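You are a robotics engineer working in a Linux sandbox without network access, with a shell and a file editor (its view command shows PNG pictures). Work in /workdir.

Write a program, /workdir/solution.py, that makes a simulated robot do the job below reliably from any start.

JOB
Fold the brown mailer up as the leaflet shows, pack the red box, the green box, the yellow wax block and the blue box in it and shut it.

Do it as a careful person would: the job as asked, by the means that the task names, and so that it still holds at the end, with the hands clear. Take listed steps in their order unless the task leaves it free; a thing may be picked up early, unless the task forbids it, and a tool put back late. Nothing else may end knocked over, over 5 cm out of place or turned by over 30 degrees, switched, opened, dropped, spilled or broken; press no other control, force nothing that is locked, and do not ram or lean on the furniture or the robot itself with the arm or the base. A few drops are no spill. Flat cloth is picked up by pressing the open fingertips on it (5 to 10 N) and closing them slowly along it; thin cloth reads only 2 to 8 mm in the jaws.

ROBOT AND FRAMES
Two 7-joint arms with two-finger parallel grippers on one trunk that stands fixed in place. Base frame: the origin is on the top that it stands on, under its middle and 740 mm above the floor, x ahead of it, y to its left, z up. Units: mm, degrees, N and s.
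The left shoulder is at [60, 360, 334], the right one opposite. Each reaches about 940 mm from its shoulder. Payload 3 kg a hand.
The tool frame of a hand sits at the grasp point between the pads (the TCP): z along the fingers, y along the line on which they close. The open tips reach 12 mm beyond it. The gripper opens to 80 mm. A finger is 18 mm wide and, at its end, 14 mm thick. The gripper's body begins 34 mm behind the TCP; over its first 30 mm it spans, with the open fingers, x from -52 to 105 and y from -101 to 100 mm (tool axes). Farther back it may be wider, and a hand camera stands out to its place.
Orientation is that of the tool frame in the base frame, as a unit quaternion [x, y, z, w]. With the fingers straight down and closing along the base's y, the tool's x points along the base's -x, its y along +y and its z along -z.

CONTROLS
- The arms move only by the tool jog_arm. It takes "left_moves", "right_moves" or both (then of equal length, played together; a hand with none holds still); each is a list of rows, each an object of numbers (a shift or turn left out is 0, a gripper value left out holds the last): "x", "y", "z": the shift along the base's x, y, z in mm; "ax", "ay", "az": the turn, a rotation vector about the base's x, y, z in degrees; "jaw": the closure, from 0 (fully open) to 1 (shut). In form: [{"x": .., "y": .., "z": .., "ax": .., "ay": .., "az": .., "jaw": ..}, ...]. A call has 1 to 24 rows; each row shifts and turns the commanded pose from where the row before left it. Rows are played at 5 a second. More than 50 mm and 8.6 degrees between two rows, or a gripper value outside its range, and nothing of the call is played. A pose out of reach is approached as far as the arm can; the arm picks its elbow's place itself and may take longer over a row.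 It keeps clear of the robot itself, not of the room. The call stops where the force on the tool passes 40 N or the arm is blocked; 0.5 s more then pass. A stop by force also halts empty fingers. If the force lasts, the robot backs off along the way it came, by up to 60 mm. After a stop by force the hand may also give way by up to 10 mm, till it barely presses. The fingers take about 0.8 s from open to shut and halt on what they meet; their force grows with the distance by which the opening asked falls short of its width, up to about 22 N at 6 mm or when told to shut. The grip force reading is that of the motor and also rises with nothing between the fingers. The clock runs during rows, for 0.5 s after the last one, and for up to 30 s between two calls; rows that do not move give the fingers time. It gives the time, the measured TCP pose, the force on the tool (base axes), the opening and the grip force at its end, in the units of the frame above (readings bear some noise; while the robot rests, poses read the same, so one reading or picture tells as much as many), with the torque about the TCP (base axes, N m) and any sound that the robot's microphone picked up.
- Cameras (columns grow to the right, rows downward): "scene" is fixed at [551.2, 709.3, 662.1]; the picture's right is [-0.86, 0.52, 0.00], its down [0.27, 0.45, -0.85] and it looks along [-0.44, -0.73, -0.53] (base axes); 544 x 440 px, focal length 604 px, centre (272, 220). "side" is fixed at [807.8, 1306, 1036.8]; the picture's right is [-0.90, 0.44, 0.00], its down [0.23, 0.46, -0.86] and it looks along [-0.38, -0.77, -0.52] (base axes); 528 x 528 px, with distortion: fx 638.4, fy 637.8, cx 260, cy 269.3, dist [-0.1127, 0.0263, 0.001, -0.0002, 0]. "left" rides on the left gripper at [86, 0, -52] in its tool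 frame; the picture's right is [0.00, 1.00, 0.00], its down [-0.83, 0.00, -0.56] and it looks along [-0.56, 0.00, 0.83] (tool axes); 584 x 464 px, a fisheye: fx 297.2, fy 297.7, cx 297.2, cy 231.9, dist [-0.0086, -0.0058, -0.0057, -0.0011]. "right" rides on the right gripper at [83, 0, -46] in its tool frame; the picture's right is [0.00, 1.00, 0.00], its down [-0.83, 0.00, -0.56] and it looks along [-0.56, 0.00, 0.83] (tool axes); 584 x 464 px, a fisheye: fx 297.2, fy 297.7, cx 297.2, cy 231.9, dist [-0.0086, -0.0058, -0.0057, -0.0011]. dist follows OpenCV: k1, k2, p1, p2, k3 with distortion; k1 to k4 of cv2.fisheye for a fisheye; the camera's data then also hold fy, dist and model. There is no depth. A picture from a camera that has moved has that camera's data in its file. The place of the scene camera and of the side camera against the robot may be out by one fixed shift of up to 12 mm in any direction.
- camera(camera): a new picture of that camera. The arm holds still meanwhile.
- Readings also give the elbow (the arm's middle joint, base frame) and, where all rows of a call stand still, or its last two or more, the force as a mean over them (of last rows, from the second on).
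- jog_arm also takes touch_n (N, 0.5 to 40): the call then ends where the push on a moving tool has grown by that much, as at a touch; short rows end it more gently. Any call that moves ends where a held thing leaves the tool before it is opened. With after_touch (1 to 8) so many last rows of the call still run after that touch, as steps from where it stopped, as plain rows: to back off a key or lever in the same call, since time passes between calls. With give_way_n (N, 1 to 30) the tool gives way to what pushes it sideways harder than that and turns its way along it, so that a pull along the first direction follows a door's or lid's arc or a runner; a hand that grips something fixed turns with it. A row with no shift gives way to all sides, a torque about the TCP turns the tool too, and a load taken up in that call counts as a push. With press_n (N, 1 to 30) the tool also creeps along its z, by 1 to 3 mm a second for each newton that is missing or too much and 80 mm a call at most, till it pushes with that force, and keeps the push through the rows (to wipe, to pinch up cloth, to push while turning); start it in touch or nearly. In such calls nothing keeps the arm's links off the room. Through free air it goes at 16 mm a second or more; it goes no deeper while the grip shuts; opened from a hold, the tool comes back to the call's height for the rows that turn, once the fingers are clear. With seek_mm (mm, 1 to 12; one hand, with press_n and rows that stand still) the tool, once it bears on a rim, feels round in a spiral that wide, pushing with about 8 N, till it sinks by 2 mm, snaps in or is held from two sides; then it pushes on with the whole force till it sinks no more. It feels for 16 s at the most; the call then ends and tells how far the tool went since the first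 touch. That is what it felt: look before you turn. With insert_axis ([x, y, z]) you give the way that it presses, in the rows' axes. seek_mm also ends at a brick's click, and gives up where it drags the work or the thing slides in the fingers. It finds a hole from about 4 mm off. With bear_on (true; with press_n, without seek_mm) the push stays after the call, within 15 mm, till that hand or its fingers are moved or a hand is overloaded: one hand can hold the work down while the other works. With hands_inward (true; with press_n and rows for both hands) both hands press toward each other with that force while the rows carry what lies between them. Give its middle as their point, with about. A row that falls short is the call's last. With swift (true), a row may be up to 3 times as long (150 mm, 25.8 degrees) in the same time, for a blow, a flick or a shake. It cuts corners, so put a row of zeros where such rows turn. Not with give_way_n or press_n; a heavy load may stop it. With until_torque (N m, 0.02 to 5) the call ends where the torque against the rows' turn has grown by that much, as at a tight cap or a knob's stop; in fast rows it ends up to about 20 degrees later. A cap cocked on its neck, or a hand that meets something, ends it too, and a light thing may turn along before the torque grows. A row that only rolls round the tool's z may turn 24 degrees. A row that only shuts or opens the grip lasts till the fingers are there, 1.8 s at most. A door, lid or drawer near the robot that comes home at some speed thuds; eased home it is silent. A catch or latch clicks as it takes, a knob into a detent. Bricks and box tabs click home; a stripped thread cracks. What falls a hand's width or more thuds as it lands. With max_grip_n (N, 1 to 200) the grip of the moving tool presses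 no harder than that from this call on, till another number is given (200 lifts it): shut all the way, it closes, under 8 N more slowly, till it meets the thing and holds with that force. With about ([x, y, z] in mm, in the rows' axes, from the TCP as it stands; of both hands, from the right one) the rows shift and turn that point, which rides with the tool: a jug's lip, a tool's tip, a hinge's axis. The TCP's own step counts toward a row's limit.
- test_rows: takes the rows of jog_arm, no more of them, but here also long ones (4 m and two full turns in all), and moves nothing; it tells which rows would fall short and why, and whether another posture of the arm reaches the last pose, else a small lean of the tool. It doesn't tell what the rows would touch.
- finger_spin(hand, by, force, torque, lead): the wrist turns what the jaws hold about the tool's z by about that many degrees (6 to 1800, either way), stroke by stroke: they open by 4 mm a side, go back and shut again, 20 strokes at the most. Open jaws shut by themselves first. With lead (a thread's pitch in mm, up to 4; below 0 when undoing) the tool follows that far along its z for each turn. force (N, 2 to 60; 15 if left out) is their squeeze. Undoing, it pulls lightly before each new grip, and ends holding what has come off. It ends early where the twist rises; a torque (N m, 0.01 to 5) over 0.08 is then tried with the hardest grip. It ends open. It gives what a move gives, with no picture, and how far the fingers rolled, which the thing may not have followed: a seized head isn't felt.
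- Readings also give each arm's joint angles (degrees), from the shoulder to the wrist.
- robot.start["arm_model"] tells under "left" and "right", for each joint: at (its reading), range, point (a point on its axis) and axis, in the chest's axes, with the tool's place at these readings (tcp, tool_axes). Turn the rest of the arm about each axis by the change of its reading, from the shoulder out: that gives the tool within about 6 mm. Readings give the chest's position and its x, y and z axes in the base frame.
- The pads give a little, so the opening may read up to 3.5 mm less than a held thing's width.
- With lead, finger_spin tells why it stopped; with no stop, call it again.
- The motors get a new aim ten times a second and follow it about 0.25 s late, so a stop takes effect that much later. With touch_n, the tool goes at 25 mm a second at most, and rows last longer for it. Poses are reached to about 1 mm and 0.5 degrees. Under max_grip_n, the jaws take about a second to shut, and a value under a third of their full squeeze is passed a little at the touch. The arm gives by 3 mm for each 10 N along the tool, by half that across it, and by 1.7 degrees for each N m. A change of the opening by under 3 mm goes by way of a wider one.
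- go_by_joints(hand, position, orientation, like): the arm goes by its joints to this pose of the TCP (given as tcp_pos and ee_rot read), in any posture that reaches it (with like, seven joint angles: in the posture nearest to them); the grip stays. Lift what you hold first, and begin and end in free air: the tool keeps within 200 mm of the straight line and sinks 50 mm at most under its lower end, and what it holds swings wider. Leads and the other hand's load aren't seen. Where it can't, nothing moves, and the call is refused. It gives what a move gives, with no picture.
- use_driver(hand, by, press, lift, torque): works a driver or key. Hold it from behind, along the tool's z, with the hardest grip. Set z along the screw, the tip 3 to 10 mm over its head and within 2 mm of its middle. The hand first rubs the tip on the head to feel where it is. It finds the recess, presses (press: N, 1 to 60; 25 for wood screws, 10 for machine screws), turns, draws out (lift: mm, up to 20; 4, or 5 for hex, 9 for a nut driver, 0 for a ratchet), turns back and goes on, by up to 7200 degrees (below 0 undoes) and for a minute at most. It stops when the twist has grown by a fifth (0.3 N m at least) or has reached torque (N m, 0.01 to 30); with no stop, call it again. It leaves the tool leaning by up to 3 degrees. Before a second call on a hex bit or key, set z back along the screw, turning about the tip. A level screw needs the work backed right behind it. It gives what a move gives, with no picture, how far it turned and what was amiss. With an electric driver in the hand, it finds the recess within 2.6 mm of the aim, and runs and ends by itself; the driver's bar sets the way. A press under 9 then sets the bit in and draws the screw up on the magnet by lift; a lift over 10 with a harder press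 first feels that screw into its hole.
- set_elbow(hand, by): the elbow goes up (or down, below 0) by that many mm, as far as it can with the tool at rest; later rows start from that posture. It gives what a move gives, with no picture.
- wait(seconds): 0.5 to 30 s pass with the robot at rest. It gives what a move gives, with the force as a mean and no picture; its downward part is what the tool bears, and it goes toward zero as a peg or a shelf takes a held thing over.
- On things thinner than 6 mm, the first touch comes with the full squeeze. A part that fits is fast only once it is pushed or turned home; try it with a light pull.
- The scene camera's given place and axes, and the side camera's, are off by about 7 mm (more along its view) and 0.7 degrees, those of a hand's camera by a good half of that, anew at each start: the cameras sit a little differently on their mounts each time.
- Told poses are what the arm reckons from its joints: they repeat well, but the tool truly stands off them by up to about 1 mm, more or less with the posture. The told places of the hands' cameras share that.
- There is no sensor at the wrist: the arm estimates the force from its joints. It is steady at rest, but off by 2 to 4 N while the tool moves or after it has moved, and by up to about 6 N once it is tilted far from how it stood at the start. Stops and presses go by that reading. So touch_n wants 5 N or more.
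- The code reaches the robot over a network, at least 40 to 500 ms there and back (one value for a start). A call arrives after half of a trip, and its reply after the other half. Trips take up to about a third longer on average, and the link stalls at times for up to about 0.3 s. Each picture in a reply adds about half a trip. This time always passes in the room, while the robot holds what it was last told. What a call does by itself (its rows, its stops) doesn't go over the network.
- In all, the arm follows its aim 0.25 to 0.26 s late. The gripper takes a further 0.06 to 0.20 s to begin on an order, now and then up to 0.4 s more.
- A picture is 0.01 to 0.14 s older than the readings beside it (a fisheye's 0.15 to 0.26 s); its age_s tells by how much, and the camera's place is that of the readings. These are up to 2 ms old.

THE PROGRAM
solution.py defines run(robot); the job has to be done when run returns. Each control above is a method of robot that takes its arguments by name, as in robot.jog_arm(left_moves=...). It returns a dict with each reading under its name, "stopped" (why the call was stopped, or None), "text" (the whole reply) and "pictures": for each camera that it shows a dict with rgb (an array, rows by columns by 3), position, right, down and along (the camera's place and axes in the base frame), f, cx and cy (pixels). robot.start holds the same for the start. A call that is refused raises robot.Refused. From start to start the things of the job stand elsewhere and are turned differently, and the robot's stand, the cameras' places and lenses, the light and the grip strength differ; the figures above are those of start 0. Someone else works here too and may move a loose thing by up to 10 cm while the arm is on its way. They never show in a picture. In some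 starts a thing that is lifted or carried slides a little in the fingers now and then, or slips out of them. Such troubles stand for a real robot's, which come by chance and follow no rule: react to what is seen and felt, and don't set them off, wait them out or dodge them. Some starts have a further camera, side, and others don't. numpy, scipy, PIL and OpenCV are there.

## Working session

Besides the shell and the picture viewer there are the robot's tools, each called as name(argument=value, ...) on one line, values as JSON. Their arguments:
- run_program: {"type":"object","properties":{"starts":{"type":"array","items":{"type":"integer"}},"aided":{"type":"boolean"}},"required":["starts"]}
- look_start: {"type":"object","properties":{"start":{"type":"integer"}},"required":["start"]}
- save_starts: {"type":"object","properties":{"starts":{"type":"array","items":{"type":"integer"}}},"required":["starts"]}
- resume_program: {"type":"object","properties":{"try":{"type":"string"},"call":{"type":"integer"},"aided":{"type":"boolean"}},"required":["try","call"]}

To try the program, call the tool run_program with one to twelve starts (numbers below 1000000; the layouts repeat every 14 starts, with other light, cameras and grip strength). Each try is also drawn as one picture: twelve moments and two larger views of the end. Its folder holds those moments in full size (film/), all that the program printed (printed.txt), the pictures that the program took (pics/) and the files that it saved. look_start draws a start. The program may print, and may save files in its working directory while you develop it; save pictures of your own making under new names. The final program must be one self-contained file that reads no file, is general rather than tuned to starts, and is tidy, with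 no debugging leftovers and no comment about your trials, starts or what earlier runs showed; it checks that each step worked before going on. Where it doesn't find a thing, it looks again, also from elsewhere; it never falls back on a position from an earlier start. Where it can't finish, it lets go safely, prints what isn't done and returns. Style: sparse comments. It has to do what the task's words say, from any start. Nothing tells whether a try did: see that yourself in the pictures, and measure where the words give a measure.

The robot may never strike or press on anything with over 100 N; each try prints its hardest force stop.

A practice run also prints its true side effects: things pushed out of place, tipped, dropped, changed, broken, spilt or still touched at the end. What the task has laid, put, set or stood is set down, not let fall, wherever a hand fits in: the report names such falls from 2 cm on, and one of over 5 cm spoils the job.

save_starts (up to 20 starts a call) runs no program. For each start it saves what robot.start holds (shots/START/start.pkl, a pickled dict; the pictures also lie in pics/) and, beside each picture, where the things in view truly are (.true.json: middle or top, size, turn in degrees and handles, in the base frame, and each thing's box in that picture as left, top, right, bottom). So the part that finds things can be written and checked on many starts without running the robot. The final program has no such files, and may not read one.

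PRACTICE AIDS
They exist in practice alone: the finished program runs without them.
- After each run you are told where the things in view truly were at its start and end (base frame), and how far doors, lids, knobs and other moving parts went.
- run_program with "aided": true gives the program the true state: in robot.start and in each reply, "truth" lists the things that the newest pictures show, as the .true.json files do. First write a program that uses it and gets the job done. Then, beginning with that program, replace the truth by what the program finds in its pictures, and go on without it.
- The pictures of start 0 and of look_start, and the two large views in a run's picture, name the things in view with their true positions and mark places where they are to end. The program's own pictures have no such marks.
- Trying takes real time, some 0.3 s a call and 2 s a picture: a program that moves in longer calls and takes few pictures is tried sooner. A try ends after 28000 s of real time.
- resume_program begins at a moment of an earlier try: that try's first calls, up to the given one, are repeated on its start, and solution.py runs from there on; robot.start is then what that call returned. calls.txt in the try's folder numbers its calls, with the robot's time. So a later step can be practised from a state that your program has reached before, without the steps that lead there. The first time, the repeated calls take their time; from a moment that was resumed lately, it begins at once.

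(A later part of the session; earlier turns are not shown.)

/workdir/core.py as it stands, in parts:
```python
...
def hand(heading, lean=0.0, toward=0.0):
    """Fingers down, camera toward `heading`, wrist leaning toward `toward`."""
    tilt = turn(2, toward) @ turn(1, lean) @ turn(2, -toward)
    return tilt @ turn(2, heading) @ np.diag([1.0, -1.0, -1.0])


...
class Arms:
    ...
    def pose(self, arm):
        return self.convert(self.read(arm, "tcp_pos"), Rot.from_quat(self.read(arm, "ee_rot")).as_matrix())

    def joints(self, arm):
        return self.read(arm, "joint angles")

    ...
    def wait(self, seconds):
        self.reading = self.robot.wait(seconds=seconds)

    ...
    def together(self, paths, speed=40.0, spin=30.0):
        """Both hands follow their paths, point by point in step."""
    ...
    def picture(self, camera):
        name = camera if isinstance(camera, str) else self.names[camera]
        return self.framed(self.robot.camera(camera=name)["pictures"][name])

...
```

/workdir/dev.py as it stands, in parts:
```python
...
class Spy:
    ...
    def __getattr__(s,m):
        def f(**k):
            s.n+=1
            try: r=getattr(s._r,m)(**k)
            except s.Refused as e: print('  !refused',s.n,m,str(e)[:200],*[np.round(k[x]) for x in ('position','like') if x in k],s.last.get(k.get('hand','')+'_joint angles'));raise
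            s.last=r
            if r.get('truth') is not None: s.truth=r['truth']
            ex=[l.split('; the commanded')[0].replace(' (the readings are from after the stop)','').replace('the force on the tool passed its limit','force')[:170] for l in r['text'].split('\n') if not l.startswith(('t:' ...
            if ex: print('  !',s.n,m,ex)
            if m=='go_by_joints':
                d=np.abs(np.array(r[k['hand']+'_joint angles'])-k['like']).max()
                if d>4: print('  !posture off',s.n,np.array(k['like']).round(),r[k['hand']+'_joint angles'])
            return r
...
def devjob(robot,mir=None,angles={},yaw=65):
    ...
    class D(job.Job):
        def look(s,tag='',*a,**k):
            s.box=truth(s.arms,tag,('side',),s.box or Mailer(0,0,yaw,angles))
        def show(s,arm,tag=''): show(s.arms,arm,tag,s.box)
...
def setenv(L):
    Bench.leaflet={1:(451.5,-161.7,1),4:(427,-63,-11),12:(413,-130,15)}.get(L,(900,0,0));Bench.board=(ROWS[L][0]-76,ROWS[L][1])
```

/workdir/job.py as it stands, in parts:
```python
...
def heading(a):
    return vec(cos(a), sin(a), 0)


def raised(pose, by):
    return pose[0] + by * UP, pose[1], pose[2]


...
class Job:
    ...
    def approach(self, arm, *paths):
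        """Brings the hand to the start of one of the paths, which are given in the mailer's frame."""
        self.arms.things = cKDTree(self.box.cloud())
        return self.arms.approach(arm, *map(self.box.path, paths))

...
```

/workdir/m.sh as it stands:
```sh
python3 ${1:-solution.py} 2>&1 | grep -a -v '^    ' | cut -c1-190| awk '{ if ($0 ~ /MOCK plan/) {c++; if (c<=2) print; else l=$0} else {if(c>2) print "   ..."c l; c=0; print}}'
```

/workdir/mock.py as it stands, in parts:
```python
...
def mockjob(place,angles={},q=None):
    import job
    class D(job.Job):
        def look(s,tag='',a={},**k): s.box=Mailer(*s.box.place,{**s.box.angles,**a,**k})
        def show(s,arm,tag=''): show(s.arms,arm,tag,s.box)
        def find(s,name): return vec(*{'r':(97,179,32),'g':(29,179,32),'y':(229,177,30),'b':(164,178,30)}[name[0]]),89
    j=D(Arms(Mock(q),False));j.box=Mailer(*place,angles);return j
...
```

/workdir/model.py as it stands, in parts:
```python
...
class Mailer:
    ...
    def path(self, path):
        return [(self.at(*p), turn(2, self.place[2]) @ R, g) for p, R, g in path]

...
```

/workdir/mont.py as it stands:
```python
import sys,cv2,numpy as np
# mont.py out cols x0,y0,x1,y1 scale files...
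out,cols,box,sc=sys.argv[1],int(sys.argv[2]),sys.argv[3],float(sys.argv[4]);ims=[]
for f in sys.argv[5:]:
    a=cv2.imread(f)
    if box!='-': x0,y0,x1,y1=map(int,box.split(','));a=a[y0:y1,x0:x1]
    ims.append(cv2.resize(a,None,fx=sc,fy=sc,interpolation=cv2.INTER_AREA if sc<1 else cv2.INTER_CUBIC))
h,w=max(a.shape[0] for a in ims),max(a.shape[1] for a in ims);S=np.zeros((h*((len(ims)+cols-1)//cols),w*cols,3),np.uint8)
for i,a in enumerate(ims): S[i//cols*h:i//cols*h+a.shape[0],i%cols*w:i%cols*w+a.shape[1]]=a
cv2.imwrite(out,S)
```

View /workdir/v/a.png

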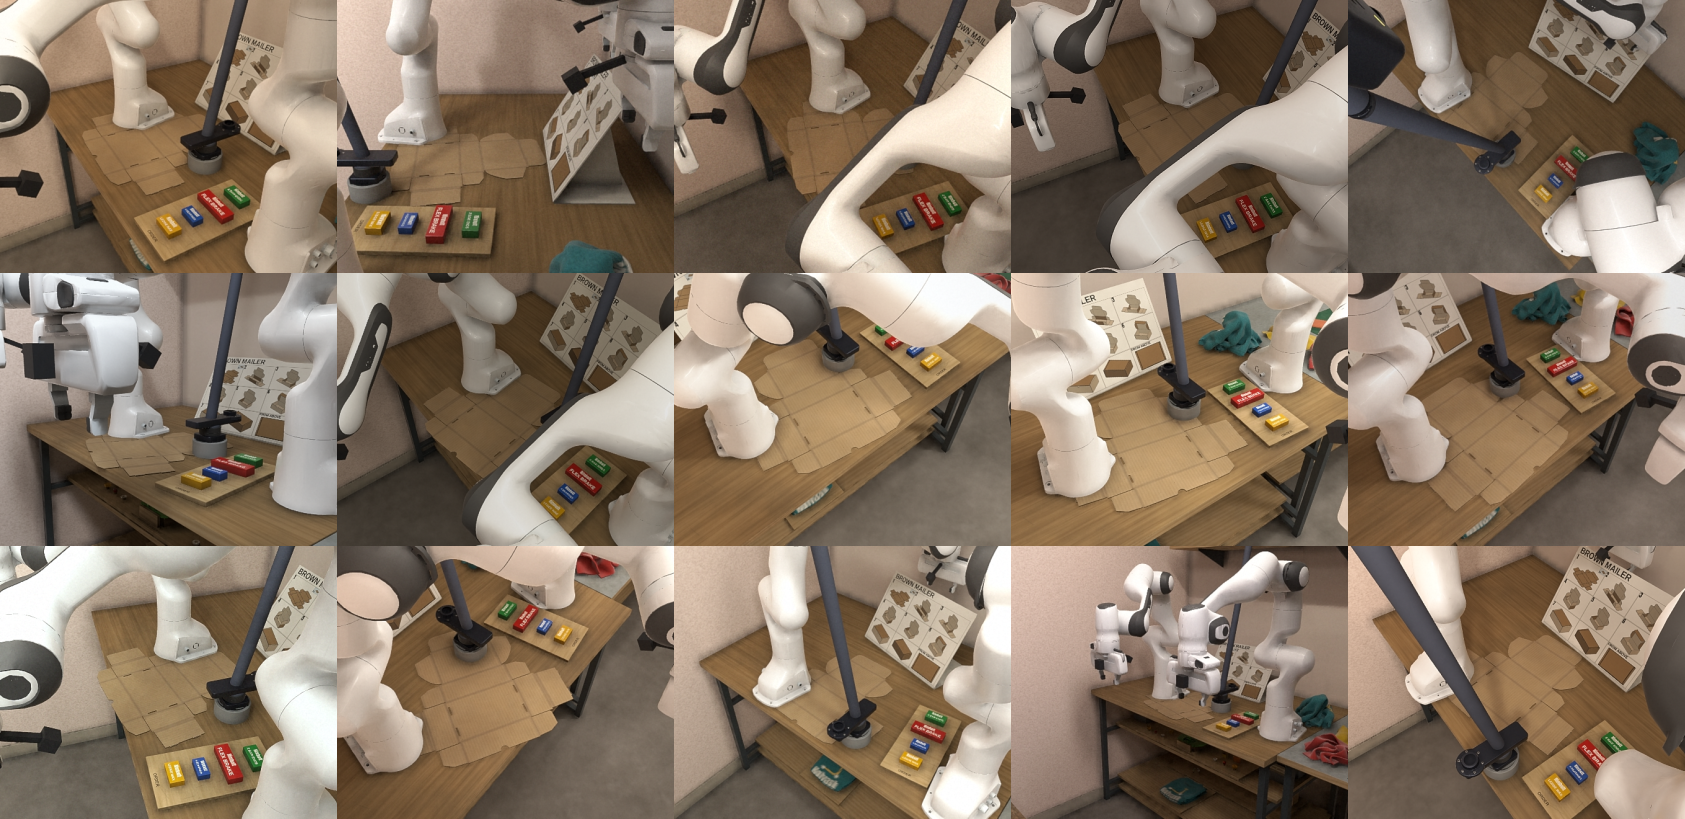

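```bash
cd /workdir && cat > solution.py <<'E'
import sys;sys.path.insert(0,'/workdir')
from dev import *
from job import *
import pickle
def work(j):
    A=j.arms;log=[]
    def snap(arm):
        A.wait(.5);p=A.picture(arm);log.append(dict(arm=arm,pic=p,q=[A.joints(a) for a in (0,1)],gap=[A.gap(a) for a in (0,1)],pose=[A.pose(a) for a in (0,1)],place=j.box.place))
    A.together([[raised(A.aim[a],410-A.aim[a][0][2])] for a in (0,1)],speed=200)
    for a in (NEAR,FAR): A.approach(a,[(vec(300,190 if a else -190,400),hand(0),80)])
    for a in (NEAR,FAR): snap(a)
    for a in (NEAR,FAR):
        A.approach(1-a,[(vec(370,-480 if a else 480,400),hand(0),80)])
        for h in (0,60,180) if a==NEAR else (0,90,180):
            try: A.approach(a,*[[(vec(x,y,z)+50*heading(h),hand(h),80)] for x,y,z in ((170,-130,220),(200,-90,240),(230,-60,260))]);snap(a)
            except Failed as e: print(a,h,e)
    pickle.dump(log,open('log.pkl','wb'))
def run(robot):
    try: work(devjob(robot))
    except Failed as e: print('FAILED',e)
if __name__=='__main__':
    from mock import *
    setenv(4)
    j=mockjob((50,-169,-96));t=time.time()
    try: work(j)
    except Failed as e: print('FAILED',e)
    print(j.arms.reading['t'],j.arms.robot.n,time.time()-t)
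E
sed -i "s/s.box=truth(s.arms,tag,('side',),/s.box=truth(s.arms,tag,('side' if 'side' in robot.start.get('pictures',['side']) or not robot.start.get('pictures') else 'scene',),/" dev.py
export OMP_NUM_THREADS=1; ./m.sh | tail -30
```

```text
  MOCK tight 2 N -12 66 [ 651.5 -225.9  310. ] [  9.  11.   4. 108.  -1.  61.  14.]
  MOCK tight 2 N -12 70 [ 651.5 -225.9  343.3] [  9.  10.   4. 104.  -1.  66.  14.]
  MOCK tight 2 N -12 73 [ 651.5 -225.9  376.7] [  9.   9.   4. 101.  -1.  70.  14.]
  MOCK tight 1 F 2 64 [605.8 302.6 410. ] [  5.  -2.   1. 110.   0.  73.   6.]
  MOCK tight 2 N -12 77 [ 651.5 -225.9  410. ] [ 9.  8.  4. 97. -1. 75. 14.]
  MOCK plan N [ 300. -190.  400.] room 30 [  32  -50    3  151    2   79 -147] [  32  -50    3  151    2   79 -147] 2 {}
  MOCK route 2 0.1 [-12.4  50.7]
  MOCK plan F [300. 190. 400.] room 30 [  32  -50    3  151    2   79 -147] [  32  -50    3  151    2   79 -147] 2 {}
  MOCK route 2 0.0 [ 2. 35.]
  MOCK plan F [370. 480. 400.] room 19 [ -18  -42   -3  146   -2   75 -199] [ -18  -42   -3  146   -2   75 -199] 2 {'leaf': (19, 0)}
  MOCK route 2 0.0 [35. 19.]
  MOCK plan N [ 220. -130.  220.] room 22 [ 99 -58 -52 170 -48  64 -90] [ 99 -58 -52 170 -48  64 -90] 2 {'slack': (4, 0)}
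  MOCK plan N [195. -87. 220.] room 30 [  89  -39  -30  169  -24   48 -159] [  89  -39  -30  169  -24   48 -159] 2 {'slack': (5, 0)}
Traceback (most recent call last):
  File "/workdir/solution.py", line 25, in <module>
  File "/workdir/solution.py", line 15, in work
  File "/workdir/core.py", line 399, in approach
  File "/workdir/mock.py", line 44, in _lp
IndexError: list index out of range
```

```bash
cd /workdir && sed -i 's/path\[1\]\[0\],.none./path[-1][0],"none"/' mock.py; export OMP_NUM_THREADS=1; ./m.sh | tail -12
```

```text
  MOCK plan F [370. 480. 400.] room 19 [ -18  -42   -3  146   -2   75 -199] [ -18  -42   -3  146   -2   75 -199] 2 {'leaf': (19, 0)}
  MOCK route 2 0.0 [35. 19.]
  MOCK plan N [ 220. -130.  220.] room 22 [ 99 -58 -52 170 -48  64 -90] [ 99 -58 -52 170 -48  64 -90] 2 {'slack': (4, 0)}
  MOCK plan N [195. -87. 220.] room 30 [  89  -39  -30  169  -24   48 -159] [  89  -39  -30  169  -24   48 -159] 2 {'slack': (5, 0)}
   ...5  MOCK plan N [ 370. -480.  400.] room 19 [ -18  -42   -3  146   -2   75 -199] [ -18  -42   -3  146   -2   75 -199] 2 {'leaf': (19, 0)}
  MOCK route 2 0.0 [54.4 19. ]
  MOCK plan F [ 220. -130.  220.] room 30 [  69    3    3  132    0   44 -108] [  69    3    3  132    0   44 -108] 2 {}
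  MOCK route 2 0.1 [19. 35.]
  MOCK plan F [170. -80. 220.] room 30 [ 72  -6   4 144   1  42 -15] [ 72  -6   4 144   1  42 -15] 2 {}
  MOCK plan F [ 120. -130.  220.] room 9 [ 88   0  -5 137   0  43  83] [ 88   0  -5 137   0  43  83] 2 {'other': (9, 0)}
   ...3  MOCK plan F [150. -90. 240.] room 30 [ 81  -8  -2 142   0  45  79] [ 81  -8  -2 142   0  45  79] 2 {}
49.8 24 0.47783970832824707
```

run_program(starts=[15,16,18,25,26,20], aided=true)

```text
start 15: the program ran to its end; ended at 55 s after 33 calls; force stops 0; side effects: none; picture: runs/061_start15/film.png
truly, at the start (base frame, mm): brown mailer middle [134.0, 179.0, 2.0], turned -81.0 degrees; red box middle [200.0, -151.0, 22.0], turned -92.0 degrees; brown mailer inside top [138.0, 179.0, 3.0], turned -81.0 degrees; green box middle [268.0, -153.0, 22.0], turned -92.0 degrees; yellow wax block middle [68.0, -147.0, 21.0], turned -92.0 degrees; blue box middle [133.0, -149.0, 21.0], turned -92.0 degrees; mailer leaflet middle [548.0, 160.0, 133.0], turned -91.0 degrees; teal t-shirt middle [476.0, -338.0, 35.0], its own corners (two of the hem, then the upper outer ends) [[481.0, -257.0, 2.0], [499.0, -333.0, 1.0], [378.0, -354.0, 1.0], [549.0, -277.0, 3.0]], the middle of its top edge [424.0, -430.0, 2.0], 17% lying open; brown mailer tuck flap middle [411.0, 222.0, 2.0], turned to -0.0 degrees (shut 90.0, open 0.0); brown mailer lid middle [322.0, 208.0, 2.0], turned to 0.0 degrees (shut 90.0, open 0.0); brown mailer right lid wing middle [341.0, 94.0, 2.0], turned to 0.0 degrees (shut 90.0, open 0.0); brown mailer left lid wing middle [305.0, 322.0, 2.0], turned to 0.0 degrees (shut 90.0, open 0.0); yellow cloth middle [388.0, -562.0, 13.0], its own corners [[438.0, -614.0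, 5.0], [482.0, -509.0, 1.0], [312.0, -470.0, 1.0], [296.0, -666.0, 1.0]], 40% lying open
truly, at the end (base frame, mm): brown mailer middle [134.0, 179.0, 2.0], turned -81.0 degrees; red box middle [200.0, -151.0, 22.0], turned -92.0 degrees; brown mailer inside top [138.0, 179.0, 3.0], turned -81.0 degrees; green box middle [268.0, -153.0, 22.0], turned -92.0 degrees; yellow wax block middle [68.0, -147.0, 21.0], turned -92.0 degrees; blue box middle [133.0, -149.0, 21.0], turned -92.0 degrees; brown mailer right outer wall middle [155.0, 45.0, 2.0], turned to 0.0 degrees (shut 90.0, open 0.0); brown mailer right wall top middle [161.0, 11.0, 2.0], turned to 0.0 degrees (shut 90.0, open 0.0); brown mailer right back ear middle [247.0, 66.0, 2.0], turned to 0.0 degrees (shut 90.0, open 0.0); brown mailer right front ear middle [61.0, 37.0, 2.0], turned to -0.0 degrees (shut 90.0, open 0.0); brown mailer right inner wall middle [166.0, -23.0, 2.0], turned to 0.0 degrees (shut 90.0, open 0.0); brown mailer back wall middle [229.0, 193.0, 2.0], turned to -0.0 degrees (shut 90.0, open 0.0); brown mailer front wall middle [40.0, 164.0, 2.0], turned to 0.0 degrees (shut 90.0, open 0.0); brown mailer right lid wing middle [341.0, 94.0, 2.0], turned to 0.0 degrees (shut 90.0, open 0.0); brown mailer lid middle [322.0, 208.0, 2.0], turned to 0.0 degrees (shut 90.0, open 0.0); brown mailer left outer wall middle [114.0, 312.0, 2.0], turned to 0.0 degrees (shut 90.0, open 0.0)
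truly, parts that move: brown mailer tuck flap turns from 90 (shut) to 0 (open) degrees: -0 at the start, -0 to -0 on the way, -0 at the end; brown mailer lid turns from 90 (shut) to 0 (open) degrees: 0 at the start, 0 to 0 on the way, 0 at the end; brown mailer right lid wing turns from 90 (shut) to 0 (open) degrees: 0 at the start, 0 to 0 on the way, 0 at the end; brown mailer left lid wing turns from 90 (shut) to 0 (open) degrees: 0 at the start, 0 to 0 on the way, 0 at the end; brown mailer right back ear turns from 90 (shut) to 0 (open) degrees: 0 at the start, 0 to 0 on the way, 0 at the end; brown mailer right inner wall turns from 90 (shut) to 0 (open) degrees: 0 at the start, 0 to 0 on the way, 0 at the end; brown mailer right wall top turns from 90 (shut) to 0 (open) degrees: 0 at the start, 0 to 0 on the way, 0 at the end; brown mailer right outer wall turns from 90 (shut) to 0 (open) degrees: 0 at the start, 0 to 0 on the way, 0 at the end
#1 start [ 134. -179.  -99.]  
  !posture off 25 [  69.    3.    3.  132.   -0.   44. -108.] [63.5, 3.3, 8.5, 132.6, -0.7, 44.0, -107.7]
  !posture off 31 [ 81.  -8.  -2. 142.  -0.  45.  79.] [76.4, -7.6, 2.3, 142.2, 0.3, 45.5, 78.6]

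start 16: the program ran to its end; ended at 59 s after 33 calls; force stops 0; side effects: none; picture: runs/061_start16/film.png
truly, at the start (base frame, mm): brown mailer middle [174.0, -150.0, 2.0], turned 71.0 degrees; red box middle [69.0, 198.0, 22.0], turned 80.0 degrees; brown mailer inside top [170.0, -148.0, 3.0], turned 71.0 degrees; green box middle [2.0, 210.0, 22.0], turned 80.0 degrees; yellow wax block middle [199.0, 175.0, 21.0], turned 80.0 degrees; blue box middle [135.0, 187.0, 21.0], turned 80.0 degrees; brown mailer right front ear middle [305.0, -59.0, 2.0], turned to -0.0 degrees (shut 90.0, open 0.0)
truly, at the end (base frame, mm): brown mailer middle [174.0, -150.0, 2.0], turned 71.0 degrees; red box middle [69.0, 198.0, 22.0], turned 80.0 degrees; brown mailer inside top [170.0, -148.0, 3.0], turned 71.0 degrees; green box middle [2.0, 210.0, 22.0], turned 80.0 degrees; yellow wax block middle [199.0, 175.0, 21.0], turned 80.0 degrees; blue box middle [135.0, 187.0, 21.0], turned 80.0 degrees; brown mailer back wall middle [83.0, -118.0, 2.0], turned to -0.0 degrees (shut 90.0, open 0.0); brown mailer right back ear middle [127.0, 3.0, 2.0], turned to 0.0 degrees (shut 90.0, open 0.0); brown mailer right outer wall middle [218.0, -22.0, 2.0], turned to 0.0 degrees (shut 90.0, open 0.0); brown mailer right wall top middle [230.0, 11.0, 2.0], turned to 0.0 degrees (shut 90.0, open 0.0); brown mailer front wall middle [264.0, -181.0, 2.0], turned to 0.0 degrees (shut 90.0, open 0.0); brown mailer lid middle [-5.0, -87.0, 2.0], turned to 0.0 degrees (shut 90.0, open 0.0); brown mailer right front ear middle [305.0, -59.0, 2.0], turned to -0.0 degrees (shut 90.0, open 0.0); brown mailer right inner wall middle [241.0, 43.0, 2.0],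 turned to 0.0 degrees (shut 90.0, open 0.0); brown mailer right lid wing middle [32.0, 23.0, 2.0], turned to 0.0 degrees (shut 90.0, open 0.0); brown mailer left back ear middle [42.0, -240.0, 2.0], turned to 0.0 degrees (shut 90.0, open 0.0)
truly, parts that move: brown mailer right front ear turns from 90 (shut) to 0 (open) degrees: -0 at the start, -0 to -0 on the way, -0 at the end; brown mailer right inner wall turns from 90 (shut) to 0 (open) degrees: 0 at the start, 0 to 0 on the way, 0 at the end; brown mailer right wall top turns from 90 (shut) to 0 (open) degrees: 0 at the start, 0 to 0 on the way, 0 at the end; brown mailer right outer wall turns from 90 (shut) to 0 (open) degrees: 0 at the start, 0 to 0 on the way, 0 at the end; brown mailer right back ear turns from 90 (shut) to 0 (open) degrees: 0 at the start, 0 to 0 on the way, 0 at the end; brown mailer right lid wing turns from 90 (shut) to 0 (open) degrees: 0 at the start, 0 to 0 on the way, 0 at the end; brown mailer front wall turns from 90 (shut) to 0 (open) degrees: 0 at the start, 0 to 0 on the way, 0 at the end; brown mailer back wall turns from 90 (shut) to 0 (open) degrees: -0 at the start, -0 to -0 on the way, -0 at the end
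#1 start [ 174. -150.   71.]  
  !posture off 25 [  69.    3.    3.  132.   -0.   44. -108.] [63.1, 3.3, 8.9, 132.7, -0.7, 43.8, -107.5]
  !posture off 31 [ 81.  -8.  -2. 142.  -0.  45.  79.] [75.4, -7.8, 3.3, 142.4, 0.5, 45.1, 78.2]

start 18: the program ran to its end; ended at 63 s after 33 calls; force stops 0; side effects: none; picture: runs/061_start18/film.png
truly, at the start (base frame, mm): brown mailer middle [50.0, 169.0, 2.0], turned -84.0 degrees; red box middle [141.0, -206.0, 22.0], turned -87.0 degrees; brown mailer inside top [54.0, 170.0, 3.0], turned -84.0 degrees; green box middle [209.0, -203.0, 22.0], turned -87.0 degrees; yellow wax block middle [10.0, -212.0, 21.0], turned -87.0 degrees; blue box middle [74.0, -209.0, 21.0], turned -87.0 degrees; mailer leaflet middle [522.0, 81.0, 133.0], turned -79.0 degrees; teal t-shirt middle [426.0, -388.0, 35.0], its own corners (two of the hem, then the upper outer ends) [[431.0, -307.0, 2.0], [449.0, -383.0, 1.0], [328.0, -404.0, 1.0], [499.0, -327.0, 3.0]], the middle of its top edge [374.0, -480.0, 2.0], 17% lying open; yellow cloth middle [338.0, -612.0, 13.0], its own corners [[389.0, -664.0, 5.0], [432.0, -559.0, 1.0], [262.0, -519.0, 1.0], [246.0, -716.0, 1.0]], 40% lying open; brown mailer right lid wing middle [252.0, 75.0, 2.0], turned to 0.0 degrees (shut 90.0, open 0.0); brown mailer tuck flap middle [329.0, 199.0, 2.0], turned to -0.0 degrees (shut 90.0, open 0.0)
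truly, at the end (base frame, mm): brown mailer middle [50.0, 169.0, 2.0], turned -84.0 degrees; red box middle [141.0, -206.0, 22.0], turned -87.0 degrees; brown mailer inside top [54.0, 170.0, 3.0], turned -84.0 degrees; green box middle [209.0, -203.0, 22.0], turned -87.0 degrees; yellow wax block middle [10.0, -212.0, 21.0], turned -87.0 degrees; blue box middle [74.0, -209.0, 21.0], turned -87.0 degrees; brown mailer right back ear middle [158.0, 51.0, 2.0], turned to 0.0 degrees (shut 90.0, open 0.0); brown mailer back wall middle [146.0, 179.0, 2.0], turned to -0.0 degrees (shut 90.0, open 0.0); brown mailer right outer wall middle [65.0, 35.0, 2.0], turned to 0.0 degrees (shut 90.0, open 0.0); brown mailer right lid wing middle [252.0, 75.0, 2.0], turned to 0.0 degrees (shut 90.0, open 0.0); brown mailer right wall top middle [69.0, 0.0, 2.0], turned to 0.0 degrees (shut 90.0, open 0.0); brown mailer lid middle [239.0, 189.0, 2.0], turned to 0.0 degrees (shut 90.0, open 0.0); brown mailer right inner wall middle [72.0, -34.0, 2.0], turned to 0.0 degrees (shut 90.0, open 0.0); brown mailer right front ear middle [-29.0, 31.0, 2.0], turned to -0.0 degrees (shut 90.0, open 0.0); brown mailer front wall middle [-44.0, 159.0, 2.0], turned to 0.0 degrees (shut 90.0, open 0.0); brown mailer tuck flap middle [329.0, 199.0, 2.0], turned to -0.0 degrees (shut 90.0, open 0.0)
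truly, parts that move: brown mailer right lid wing turns from 90 (shut) to 0 (open) degrees: 0 at the start, 0 to 0 on the way, 0 at the end; brown mailer tuck flap turns from 90 (shut) to 0 (open) degrees: -0 at the start, -0 to -0 on the way, -0 at the end; brown mailer right inner wall turns from 90 (shut) to 0 (open) degrees: 0 at the start, 0 to 0 on the way, 0 at the end; brown mailer right wall top turns from 90 (shut) to 0 (open) degrees: 0 at the start, 0 to 0 on the way, 0 at the end; brown mailer right back ear turns from 90 (shut) to 0 (open) degrees: 0 at the start, 0 to 0 on the way, 0 at the end; brown mailer right outer wall turns from 90 (shut) to 0 (open) degrees: 0 at the start, 0 to 0 on the way, 0 at the end; brown mailer right front ear turns from 90 (shut) to 0 (open) degrees: -0 at the start, -0 to -0 on the way, -0 at the end; brown mailer back wall turns from 90 (shut) to 0 (open) degrees: -0 at the start, -0 to -0 on the way, -0 at the end
#1 start [  50. -169.  -96.]  
  !posture off 25 [  69.    3.    3.  132.   -0.   44. -108.] [62.7, 3.4, 9.3, 132.5, -0.8, 44.2, -107.4]

start 25: the program ran to its end; ended at 56 s after 33 calls; force stops 0; side effects: none; picture: runs/061_start25/film.png
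truly, at the start (base frame, mm): brown mailer middle [178.0, -129.0, 2.0], turned 61.0 degrees; red box middle [65.0, 193.0, 22.0], turned 98.0 degrees; brown mailer inside top [174.0, -127.0, 3.0], turned 61.0 degrees; green box middle [-3.0, 183.0, 22.0], turned 98.0 degrees; yellow wax block middle [195.0, 211.0, 21.0], turned 98.0 degrees; blue box middle [131.0, 202.0, 21.0], turned 98.0 degrees; brown mailer right front ear middle [322.0, -62.0, 2.0], turned to -0.0 degrees (shut 90.0, open 0.0); brown mailer right inner wall middle [276.0, 50.0, 2.0], turned to 0.0 degrees (shut 90.0, open 0.0); brown mailer right wall top middle [260.0, 20.0, 2.0], turned to 0.0 degrees (shut 90.0, open 0.0)
truly, at the end (base frame, mm): brown mailer middle [178.0, -129.0, 2.0], turned 61.0 degrees; red box middle [65.0, 193.0, 22.0], turned 98.0 degrees; brown mailer inside top [174.0, -127.0, 3.0], turned 61.0 degrees; green box middle [-3.0, 183.0, 22.0], turned 98.0 degrees; yellow wax block middle [195.0, 211.0, 21.0], turned 98.0 degrees; blue box middle [131.0, 202.0, 21.0], turned 98.0 degrees; brown mailer back wall middle [94.0, -83.0, 2.0], turned to -0.0 degrees (shut 90.0, open 0.0); brown mailer right back ear middle [157.0, 29.0, 2.0], turned to 0.0 degrees (shut 90.0, open 0.0); brown mailer right outer wall middle [243.0, -11.0, 2.0], turned to 0.0 degrees (shut 90.0, open 0.0); brown mailer front wall middle [261.0, -175.0, 2.0], turned to 0.0 degrees (shut 90.0, open 0.0); brown mailer lid middle [12.0, -38.0, 2.0], turned to -0.0 degrees (shut 90.0, open 0.0); brown mailer right wall top middle [260.0, 20.0, 2.0], turned to 0.0 degrees (shut 90.0, open 0.0); brown mailer left back ear middle [33.0, -196.0, 2.0], turned to 0.0 degrees (shut 90.0, open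 0.0); brown mailer left outer wall middle [113.0, -247.0, 2.0], turned to 0.0 degrees (shut 90.0, open 0.0); brown mailer right front ear middle [322.0, -62.0, 2.0], turned to -0.0 degrees (shut 90.0, open 0.0); brown mailer right lid wing middle [66.0, 64.0, 2.0], turned to 0.0 degrees (shut 90.0, open 0.0)
truly, parts that move: brown mailer right front ear turns from 90 (shut) to 0 (open) degrees: -0 at the start, -0 to -0 on the way, -0 at the end; brown mailer right inner wall turns from 90 (shut) to 0 (open) degrees: 0 at the start, 0 to 0 on the way, 0 at the end; brown mailer right wall top turns from 90 (shut) to 0 (open) degrees: 0 at the start, 0 to 0 on the way, 0 at the end; brown mailer front wall turns from 90 (shut) to 0 (open) degrees: 0 at the start, 0 to 0 on the way, 0 at the end; brown mailer right outer wall turns from 90 (shut) to 0 (open) degrees: 0 at the start, 0 to 0 on the way, 0 at the end; brown mailer left front ear turns from 90 (shut) to 0 (open) degrees: -0 at the start, -0 to -0 on the way, -0 at the end; brown mailer left outer wall turns from 90 (shut) to 0 (open) degrees: 0 at the start, 0 to 0 on the way, 0 at the end; brown mailer back wall turns from 90 (shut) to 0 (open) degrees: -0 at the start, -0 to -0 on the way, -0 at the end
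#1 start [ 178. -129.   61.]  
  !posture off 25 [  69.    3.    3.  132.   -0.   44. -108.] [65.1, 3.4, 6.9, 132.3, -0.4, 44.6, -107.7]
  !posture off 28 [ 72.  -6.   4. 144.   1.  42. -15.] [64.1, -6.5, 11.9, 144.4, 2.2, 41.8, -15.5]
  !posture off 31 [ 81.  -8.  -2. 142.  -0.  45.  79.] [76.7, -7.7, 2.1, 142.3, 0.1, 45.4, 78.7]

start 26: the program ran to its end; ended at 59 s after 33 calls; force stops 0; side effects: none; picture: runs/061_start26/film.png
truly, at the start (base frame, mm): brown mailer middle [42.0, 193.0, 2.0], turned -92.0 degrees; red box middle [151.0, -174.0, 22.0], turned -81.0 degrees; brown mailer inside top [46.0, 193.0, 3.0], turned -92.0 degrees; green box middle [218.0, -163.0, 22.0], turned -81.0 degrees; yellow wax block middle [21.0, -195.0, 21.0], turned -81.0 degrees; blue box middle [85.0, -184.0, 21.0], turned -81.0 degrees; mailer leaflet middle [506.0, 105.0, 133.0], turned -105.0 degrees; teal t-shirt middle [426.0, -388.0, 35.0], its own corners (two of the hem, then the upper outer ends) [[431.0, -307.0, 2.0], [449.0, -383.0, 1.0], [328.0, -404.0, 1.0], [499.0, -327.0, 3.0]], the middle of its top edge [374.0, -480.0, 2.0], 17% lying open; brown mailer tuck flap middle [322.0, 183.0, 2.0], turned to -0.0 degrees (shut 90.0, open 0.0); yellow cloth middle [338.0, -612.0, 13.0], its own corners [[389.0, -664.0, 5.0], [432.0, -559.0, 1.0], [262.0, -519.0, 1.0], [246.0, -716.0, 1.0]], 40% lying open; order board middle [115.0, -180.0, 6.0], turned -81.0 degrees; brown mailer lid middle [232.0, 186.0, 2.0], turned to 0.0 degrees (shut 90.0, open 0.0); brown mailer right lid wing middle [229.0, 71.0, 2.0], turned to 0.0 degrees (shut 90.0, open 0.0)
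truly, at the end (base frame, mm): brown mailer middle [42.0, 193.0, 2.0], turned -92.0 degrees; red box middle [151.0, -174.0, 22.0], turned -81.0 degrees; brown mailer inside top [46.0, 193.0, 3.0], turned -92.0 degrees; green box middle [218.0, -163.0, 22.0], turned -81.0 degrees; yellow wax block middle [21.0, -195.0, 21.0], turned -81.0 degrees; blue box middle [85.0, -184.0, 21.0], turned -81.0 degrees; brown mailer right back ear middle [132.0, 61.0, 2.0], turned to 0.0 degrees (shut 90.0, open 0.0); brown mailer right lid wing middle [229.0, 71.0, 2.0], turned to 0.0 degrees (shut 90.0, open 0.0); brown mailer back wall middle [138.0, 190.0, 2.0], turned to -0.0 degrees (shut 90.0, open 0.0); brown mailer right outer wall middle [38.0, 58.0, 2.0], turned to 0.0 degrees (shut 90.0, open 0.0); brown mailer lid middle [232.0, 186.0, 2.0], turned to 0.0 degrees (shut 90.0, open 0.0); brown mailer right wall top middle [36.0, 23.0, 2.0], turned to 0.0 degrees (shut 90.0, open 0.0); brown mailer right inner wall middle [35.0, -11.0, 2.0], turned to 0.0 degrees (shut 90.0, open 0.0); brown mailer tuck flap middle [322.0, 183.0, 2.0], turned to -0.0 degrees (shut 90.0, open 0.0); brown mailer right front ear middle [-56.0, 67.0, 2.0], turned to -0.0 degrees (shut 90.0, open 0.0); brown mailer left back ear middle [141.0, 318.0, 2.0], turned to 0.0 degrees (shut 90.0, open 0.0)
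truly, parts that move: brown mailer tuck flap turns from 90 (shut) to 0 (open) degrees: -0 at the start, -0 to -0 on the way, -0 at the end; brown mailer lid turns from 90 (shut) to 0 (open) degrees: 0 at the start, 0 to 0 on the way, 0 at the end; brown mailer right lid wing turns from 90 (shut) to 0 (open) degrees: 0 at the start, 0 to 0 on the way, 0 at the end; brown mailer left lid wing turns from 90 (shut) to 0 (open) degrees: 0 at the start, 0 to 0 on the way, 0 at the end; brown mailer back wall turns from 90 (shut) to 0 (open) degrees: -0 at the start, -0 to -0 on the way, -0 at the end; brown mailer right back ear turns from 90 (shut) to 0 (open) degrees: 0 at the start, 0 to 0 on the way, 0 at the end; brown mailer left back ear turns from 90 (shut) to 0 (open) degrees: 0 at the start, 0 to 0 on the way, 0 at the end; brown mailer right outer wall turns from 90 (shut) to 0 (open) degrees: 0 at the start, 0 to 0 on the way, 0 at the end
#1 start [  42. -193.  -88.]  
  !posture off 25 [  69.    3.    3.  132.   -0.   44. -108.] [62.7, 3.4, 9.3, 132.5, -0.9, 44.2, -107.3]

start 20: the program ran to its end; ended at 66 s after 34 calls; force stops 0; side effects: none; picture: runs/061_start20/film.png
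truly, at the start (base frame, mm): brown mailer middle [192.0, -155.0, 2.0], turned 100.0 degrees; red box middle [73.0, 173.0, 22.0], turned 96.0 degrees; brown mailer inside top [188.0, -156.0, 3.0], turned 100.0 degrees; green box middle [6.0, 166.0, 22.0], turned 96.0 degrees; yellow wax block middle [204.0, 187.0, 21.0], turned 96.0 degrees; blue box middle [140.0, 181.0, 21.0], turned 96.0 degrees
truly, at the end (base frame, mm): brown mailer middle [192.0, -155.0, 2.0], turned 100.0 degrees; red box middle [73.0, 173.0, 22.0], turned 96.0 degrees; brown mailer inside top [188.0, -156.0, 3.0], turned 100.0 degrees; green box middle [6.0, 166.0, 22.0], turned 96.0 degrees; yellow wax block middle [204.0, 187.0, 21.0], turned 96.0 degrees; blue box middle [140.0, 181.0, 21.0], turned 96.0 degrees; brown mailer right outer wall middle [170.0, -22.0, 2.0], turned to 0.0 degrees (shut 90.0, open 0.0); brown mailer right back ear middle [78.0, -44.0, 2.0], turned to 0.0 degrees (shut 90.0, open 0.0); brown mailer back wall middle [98.0, -171.0, 2.0], turned to -0.0 degrees (shut 90.0, open 0.0); brown mailer right wall top middle [164.0, 12.0, 2.0], turned to 0.0 degrees (shut 90.0, open 0.0); brown mailer right inner wall middle [158.0, 46.0, 2.0], turned to 0.0 degrees (shut 90.0, open 0.0); brown mailer right front ear middle [264.0, -13.0, 2.0], turned to -0.0 degrees (shut 90.0, open 0.0); brown mailer front wall middle [286.0, -139.0, 2.0], turned to 0.0 degrees (shut 90.0, open 0.0); brown mailer right lid wing middle [-15.0, -73.0, 2.0], turned to 0.0 degrees (shut 90.0, open 0.0); brown mailer lid middle [5.0, -187.0, 2.0], turned to -0.0 degrees (shut 90.0, open 0.0); brown mailer left outer wall middle [214.0, -288.0, 2.0], turned to 0.0 degrees (shut 90.0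, open 0.0)
truly, parts that move: brown mailer front wall turns from 90 (shut) to 0 (open) degrees: 0 at the start, 0 to 0 on the way, 0 at the end; brown mailer left front ear turns from 90 (shut) to 0 (open) degrees: -0 at the start, -0 to -0 on the way, -0 at the end; brown mailer left outer wall turns from 90 (shut) to 0 (open) degrees: 0 at the start, 0 to 0 on the way, 0 at the end; brown mailer left wall top turns from 90 (shut) to 0 (open) degrees: 0 at the start, 0 to 0 on the way, 0 at the end; brown mailer right front ear turns from 90 (shut) to 0 (open) degrees: -0 at the start, -0 to -0 on the way, -0 at the end; brown mailer left inner wall turns from 90 (shut) to 0 (open) degrees: 0 at the start, 0 to 0 on the way, 0 at the end; brown mailer back wall turns from 90 (shut) to 0 (open) degrees: -0 at the start, -0 to -0 on the way, -0 at the end; brown mailer right inner wall turns from 90 (shut) to 0 (open) degrees: 0 at the start, 0 to 0 on the way, 0 at the end
#1 start [ 192. -155.  100.]  
  !posture off 4 [ 57.  -0.  -3. 110. -35.  73.  15.] [51.2, -0.1, 3.2, 109.8, -35.1, 73.1, 15.0]
  !posture off 26 [  69.    3.    3.  132.   -0.   44. -108.] [63.3, 3.4, 8.7, 132.3, -0.7, 44.4, -107.5]
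  !posture off 32 [ 81.  -8.  -2. 142.  -0.  45.  79.] [75.5, -7.7, 3.2, 142.2, 0.6, 45.4, 78.2]
```

```bash
cd /workdir && ls -l --time-style=full-iso runs/061_*/log.pkl runs/061_*/solution.py | awk '{print $7,$9}' | sort; sed -i "s/if d>4: print('  !posture off'/if d>15: print('  !posture off'/" dev.py; python3 mont.py v/a.png 4 - 0.75 $(ls runs/061_start18/pics/*{left,right}.png | sort | grep -v 000_) $(ls runs/061_start25/pics/*{left,right}.png | sort| grep -v 000_)
```

```text
16:23:20.795834848 runs/061_start15/solution.py
16:23:21.074557617 runs/061_start26/solution.py
16:23:41.594512964 runs/061_start18/solution.py
16:23:45.281704932 runs/061_start25/solution.py
16:25:05.426593616 runs/061_start26/log.pkl
16:25:05.890617368 runs/061_start15/log.pkl
16:25:13.317902430 runs/061_start20/solution.py
16:25:13.714423734 runs/061_start16/solution.py
16:25:16.594500527 runs/061_start25/log.pkl
16:25:16.682500530 runs/061_start18/log.pkl
16:26:11.459983356 runs/061_start16/log.pkl
16:26:15.694503019 runs/061_start20/log.pkl
```

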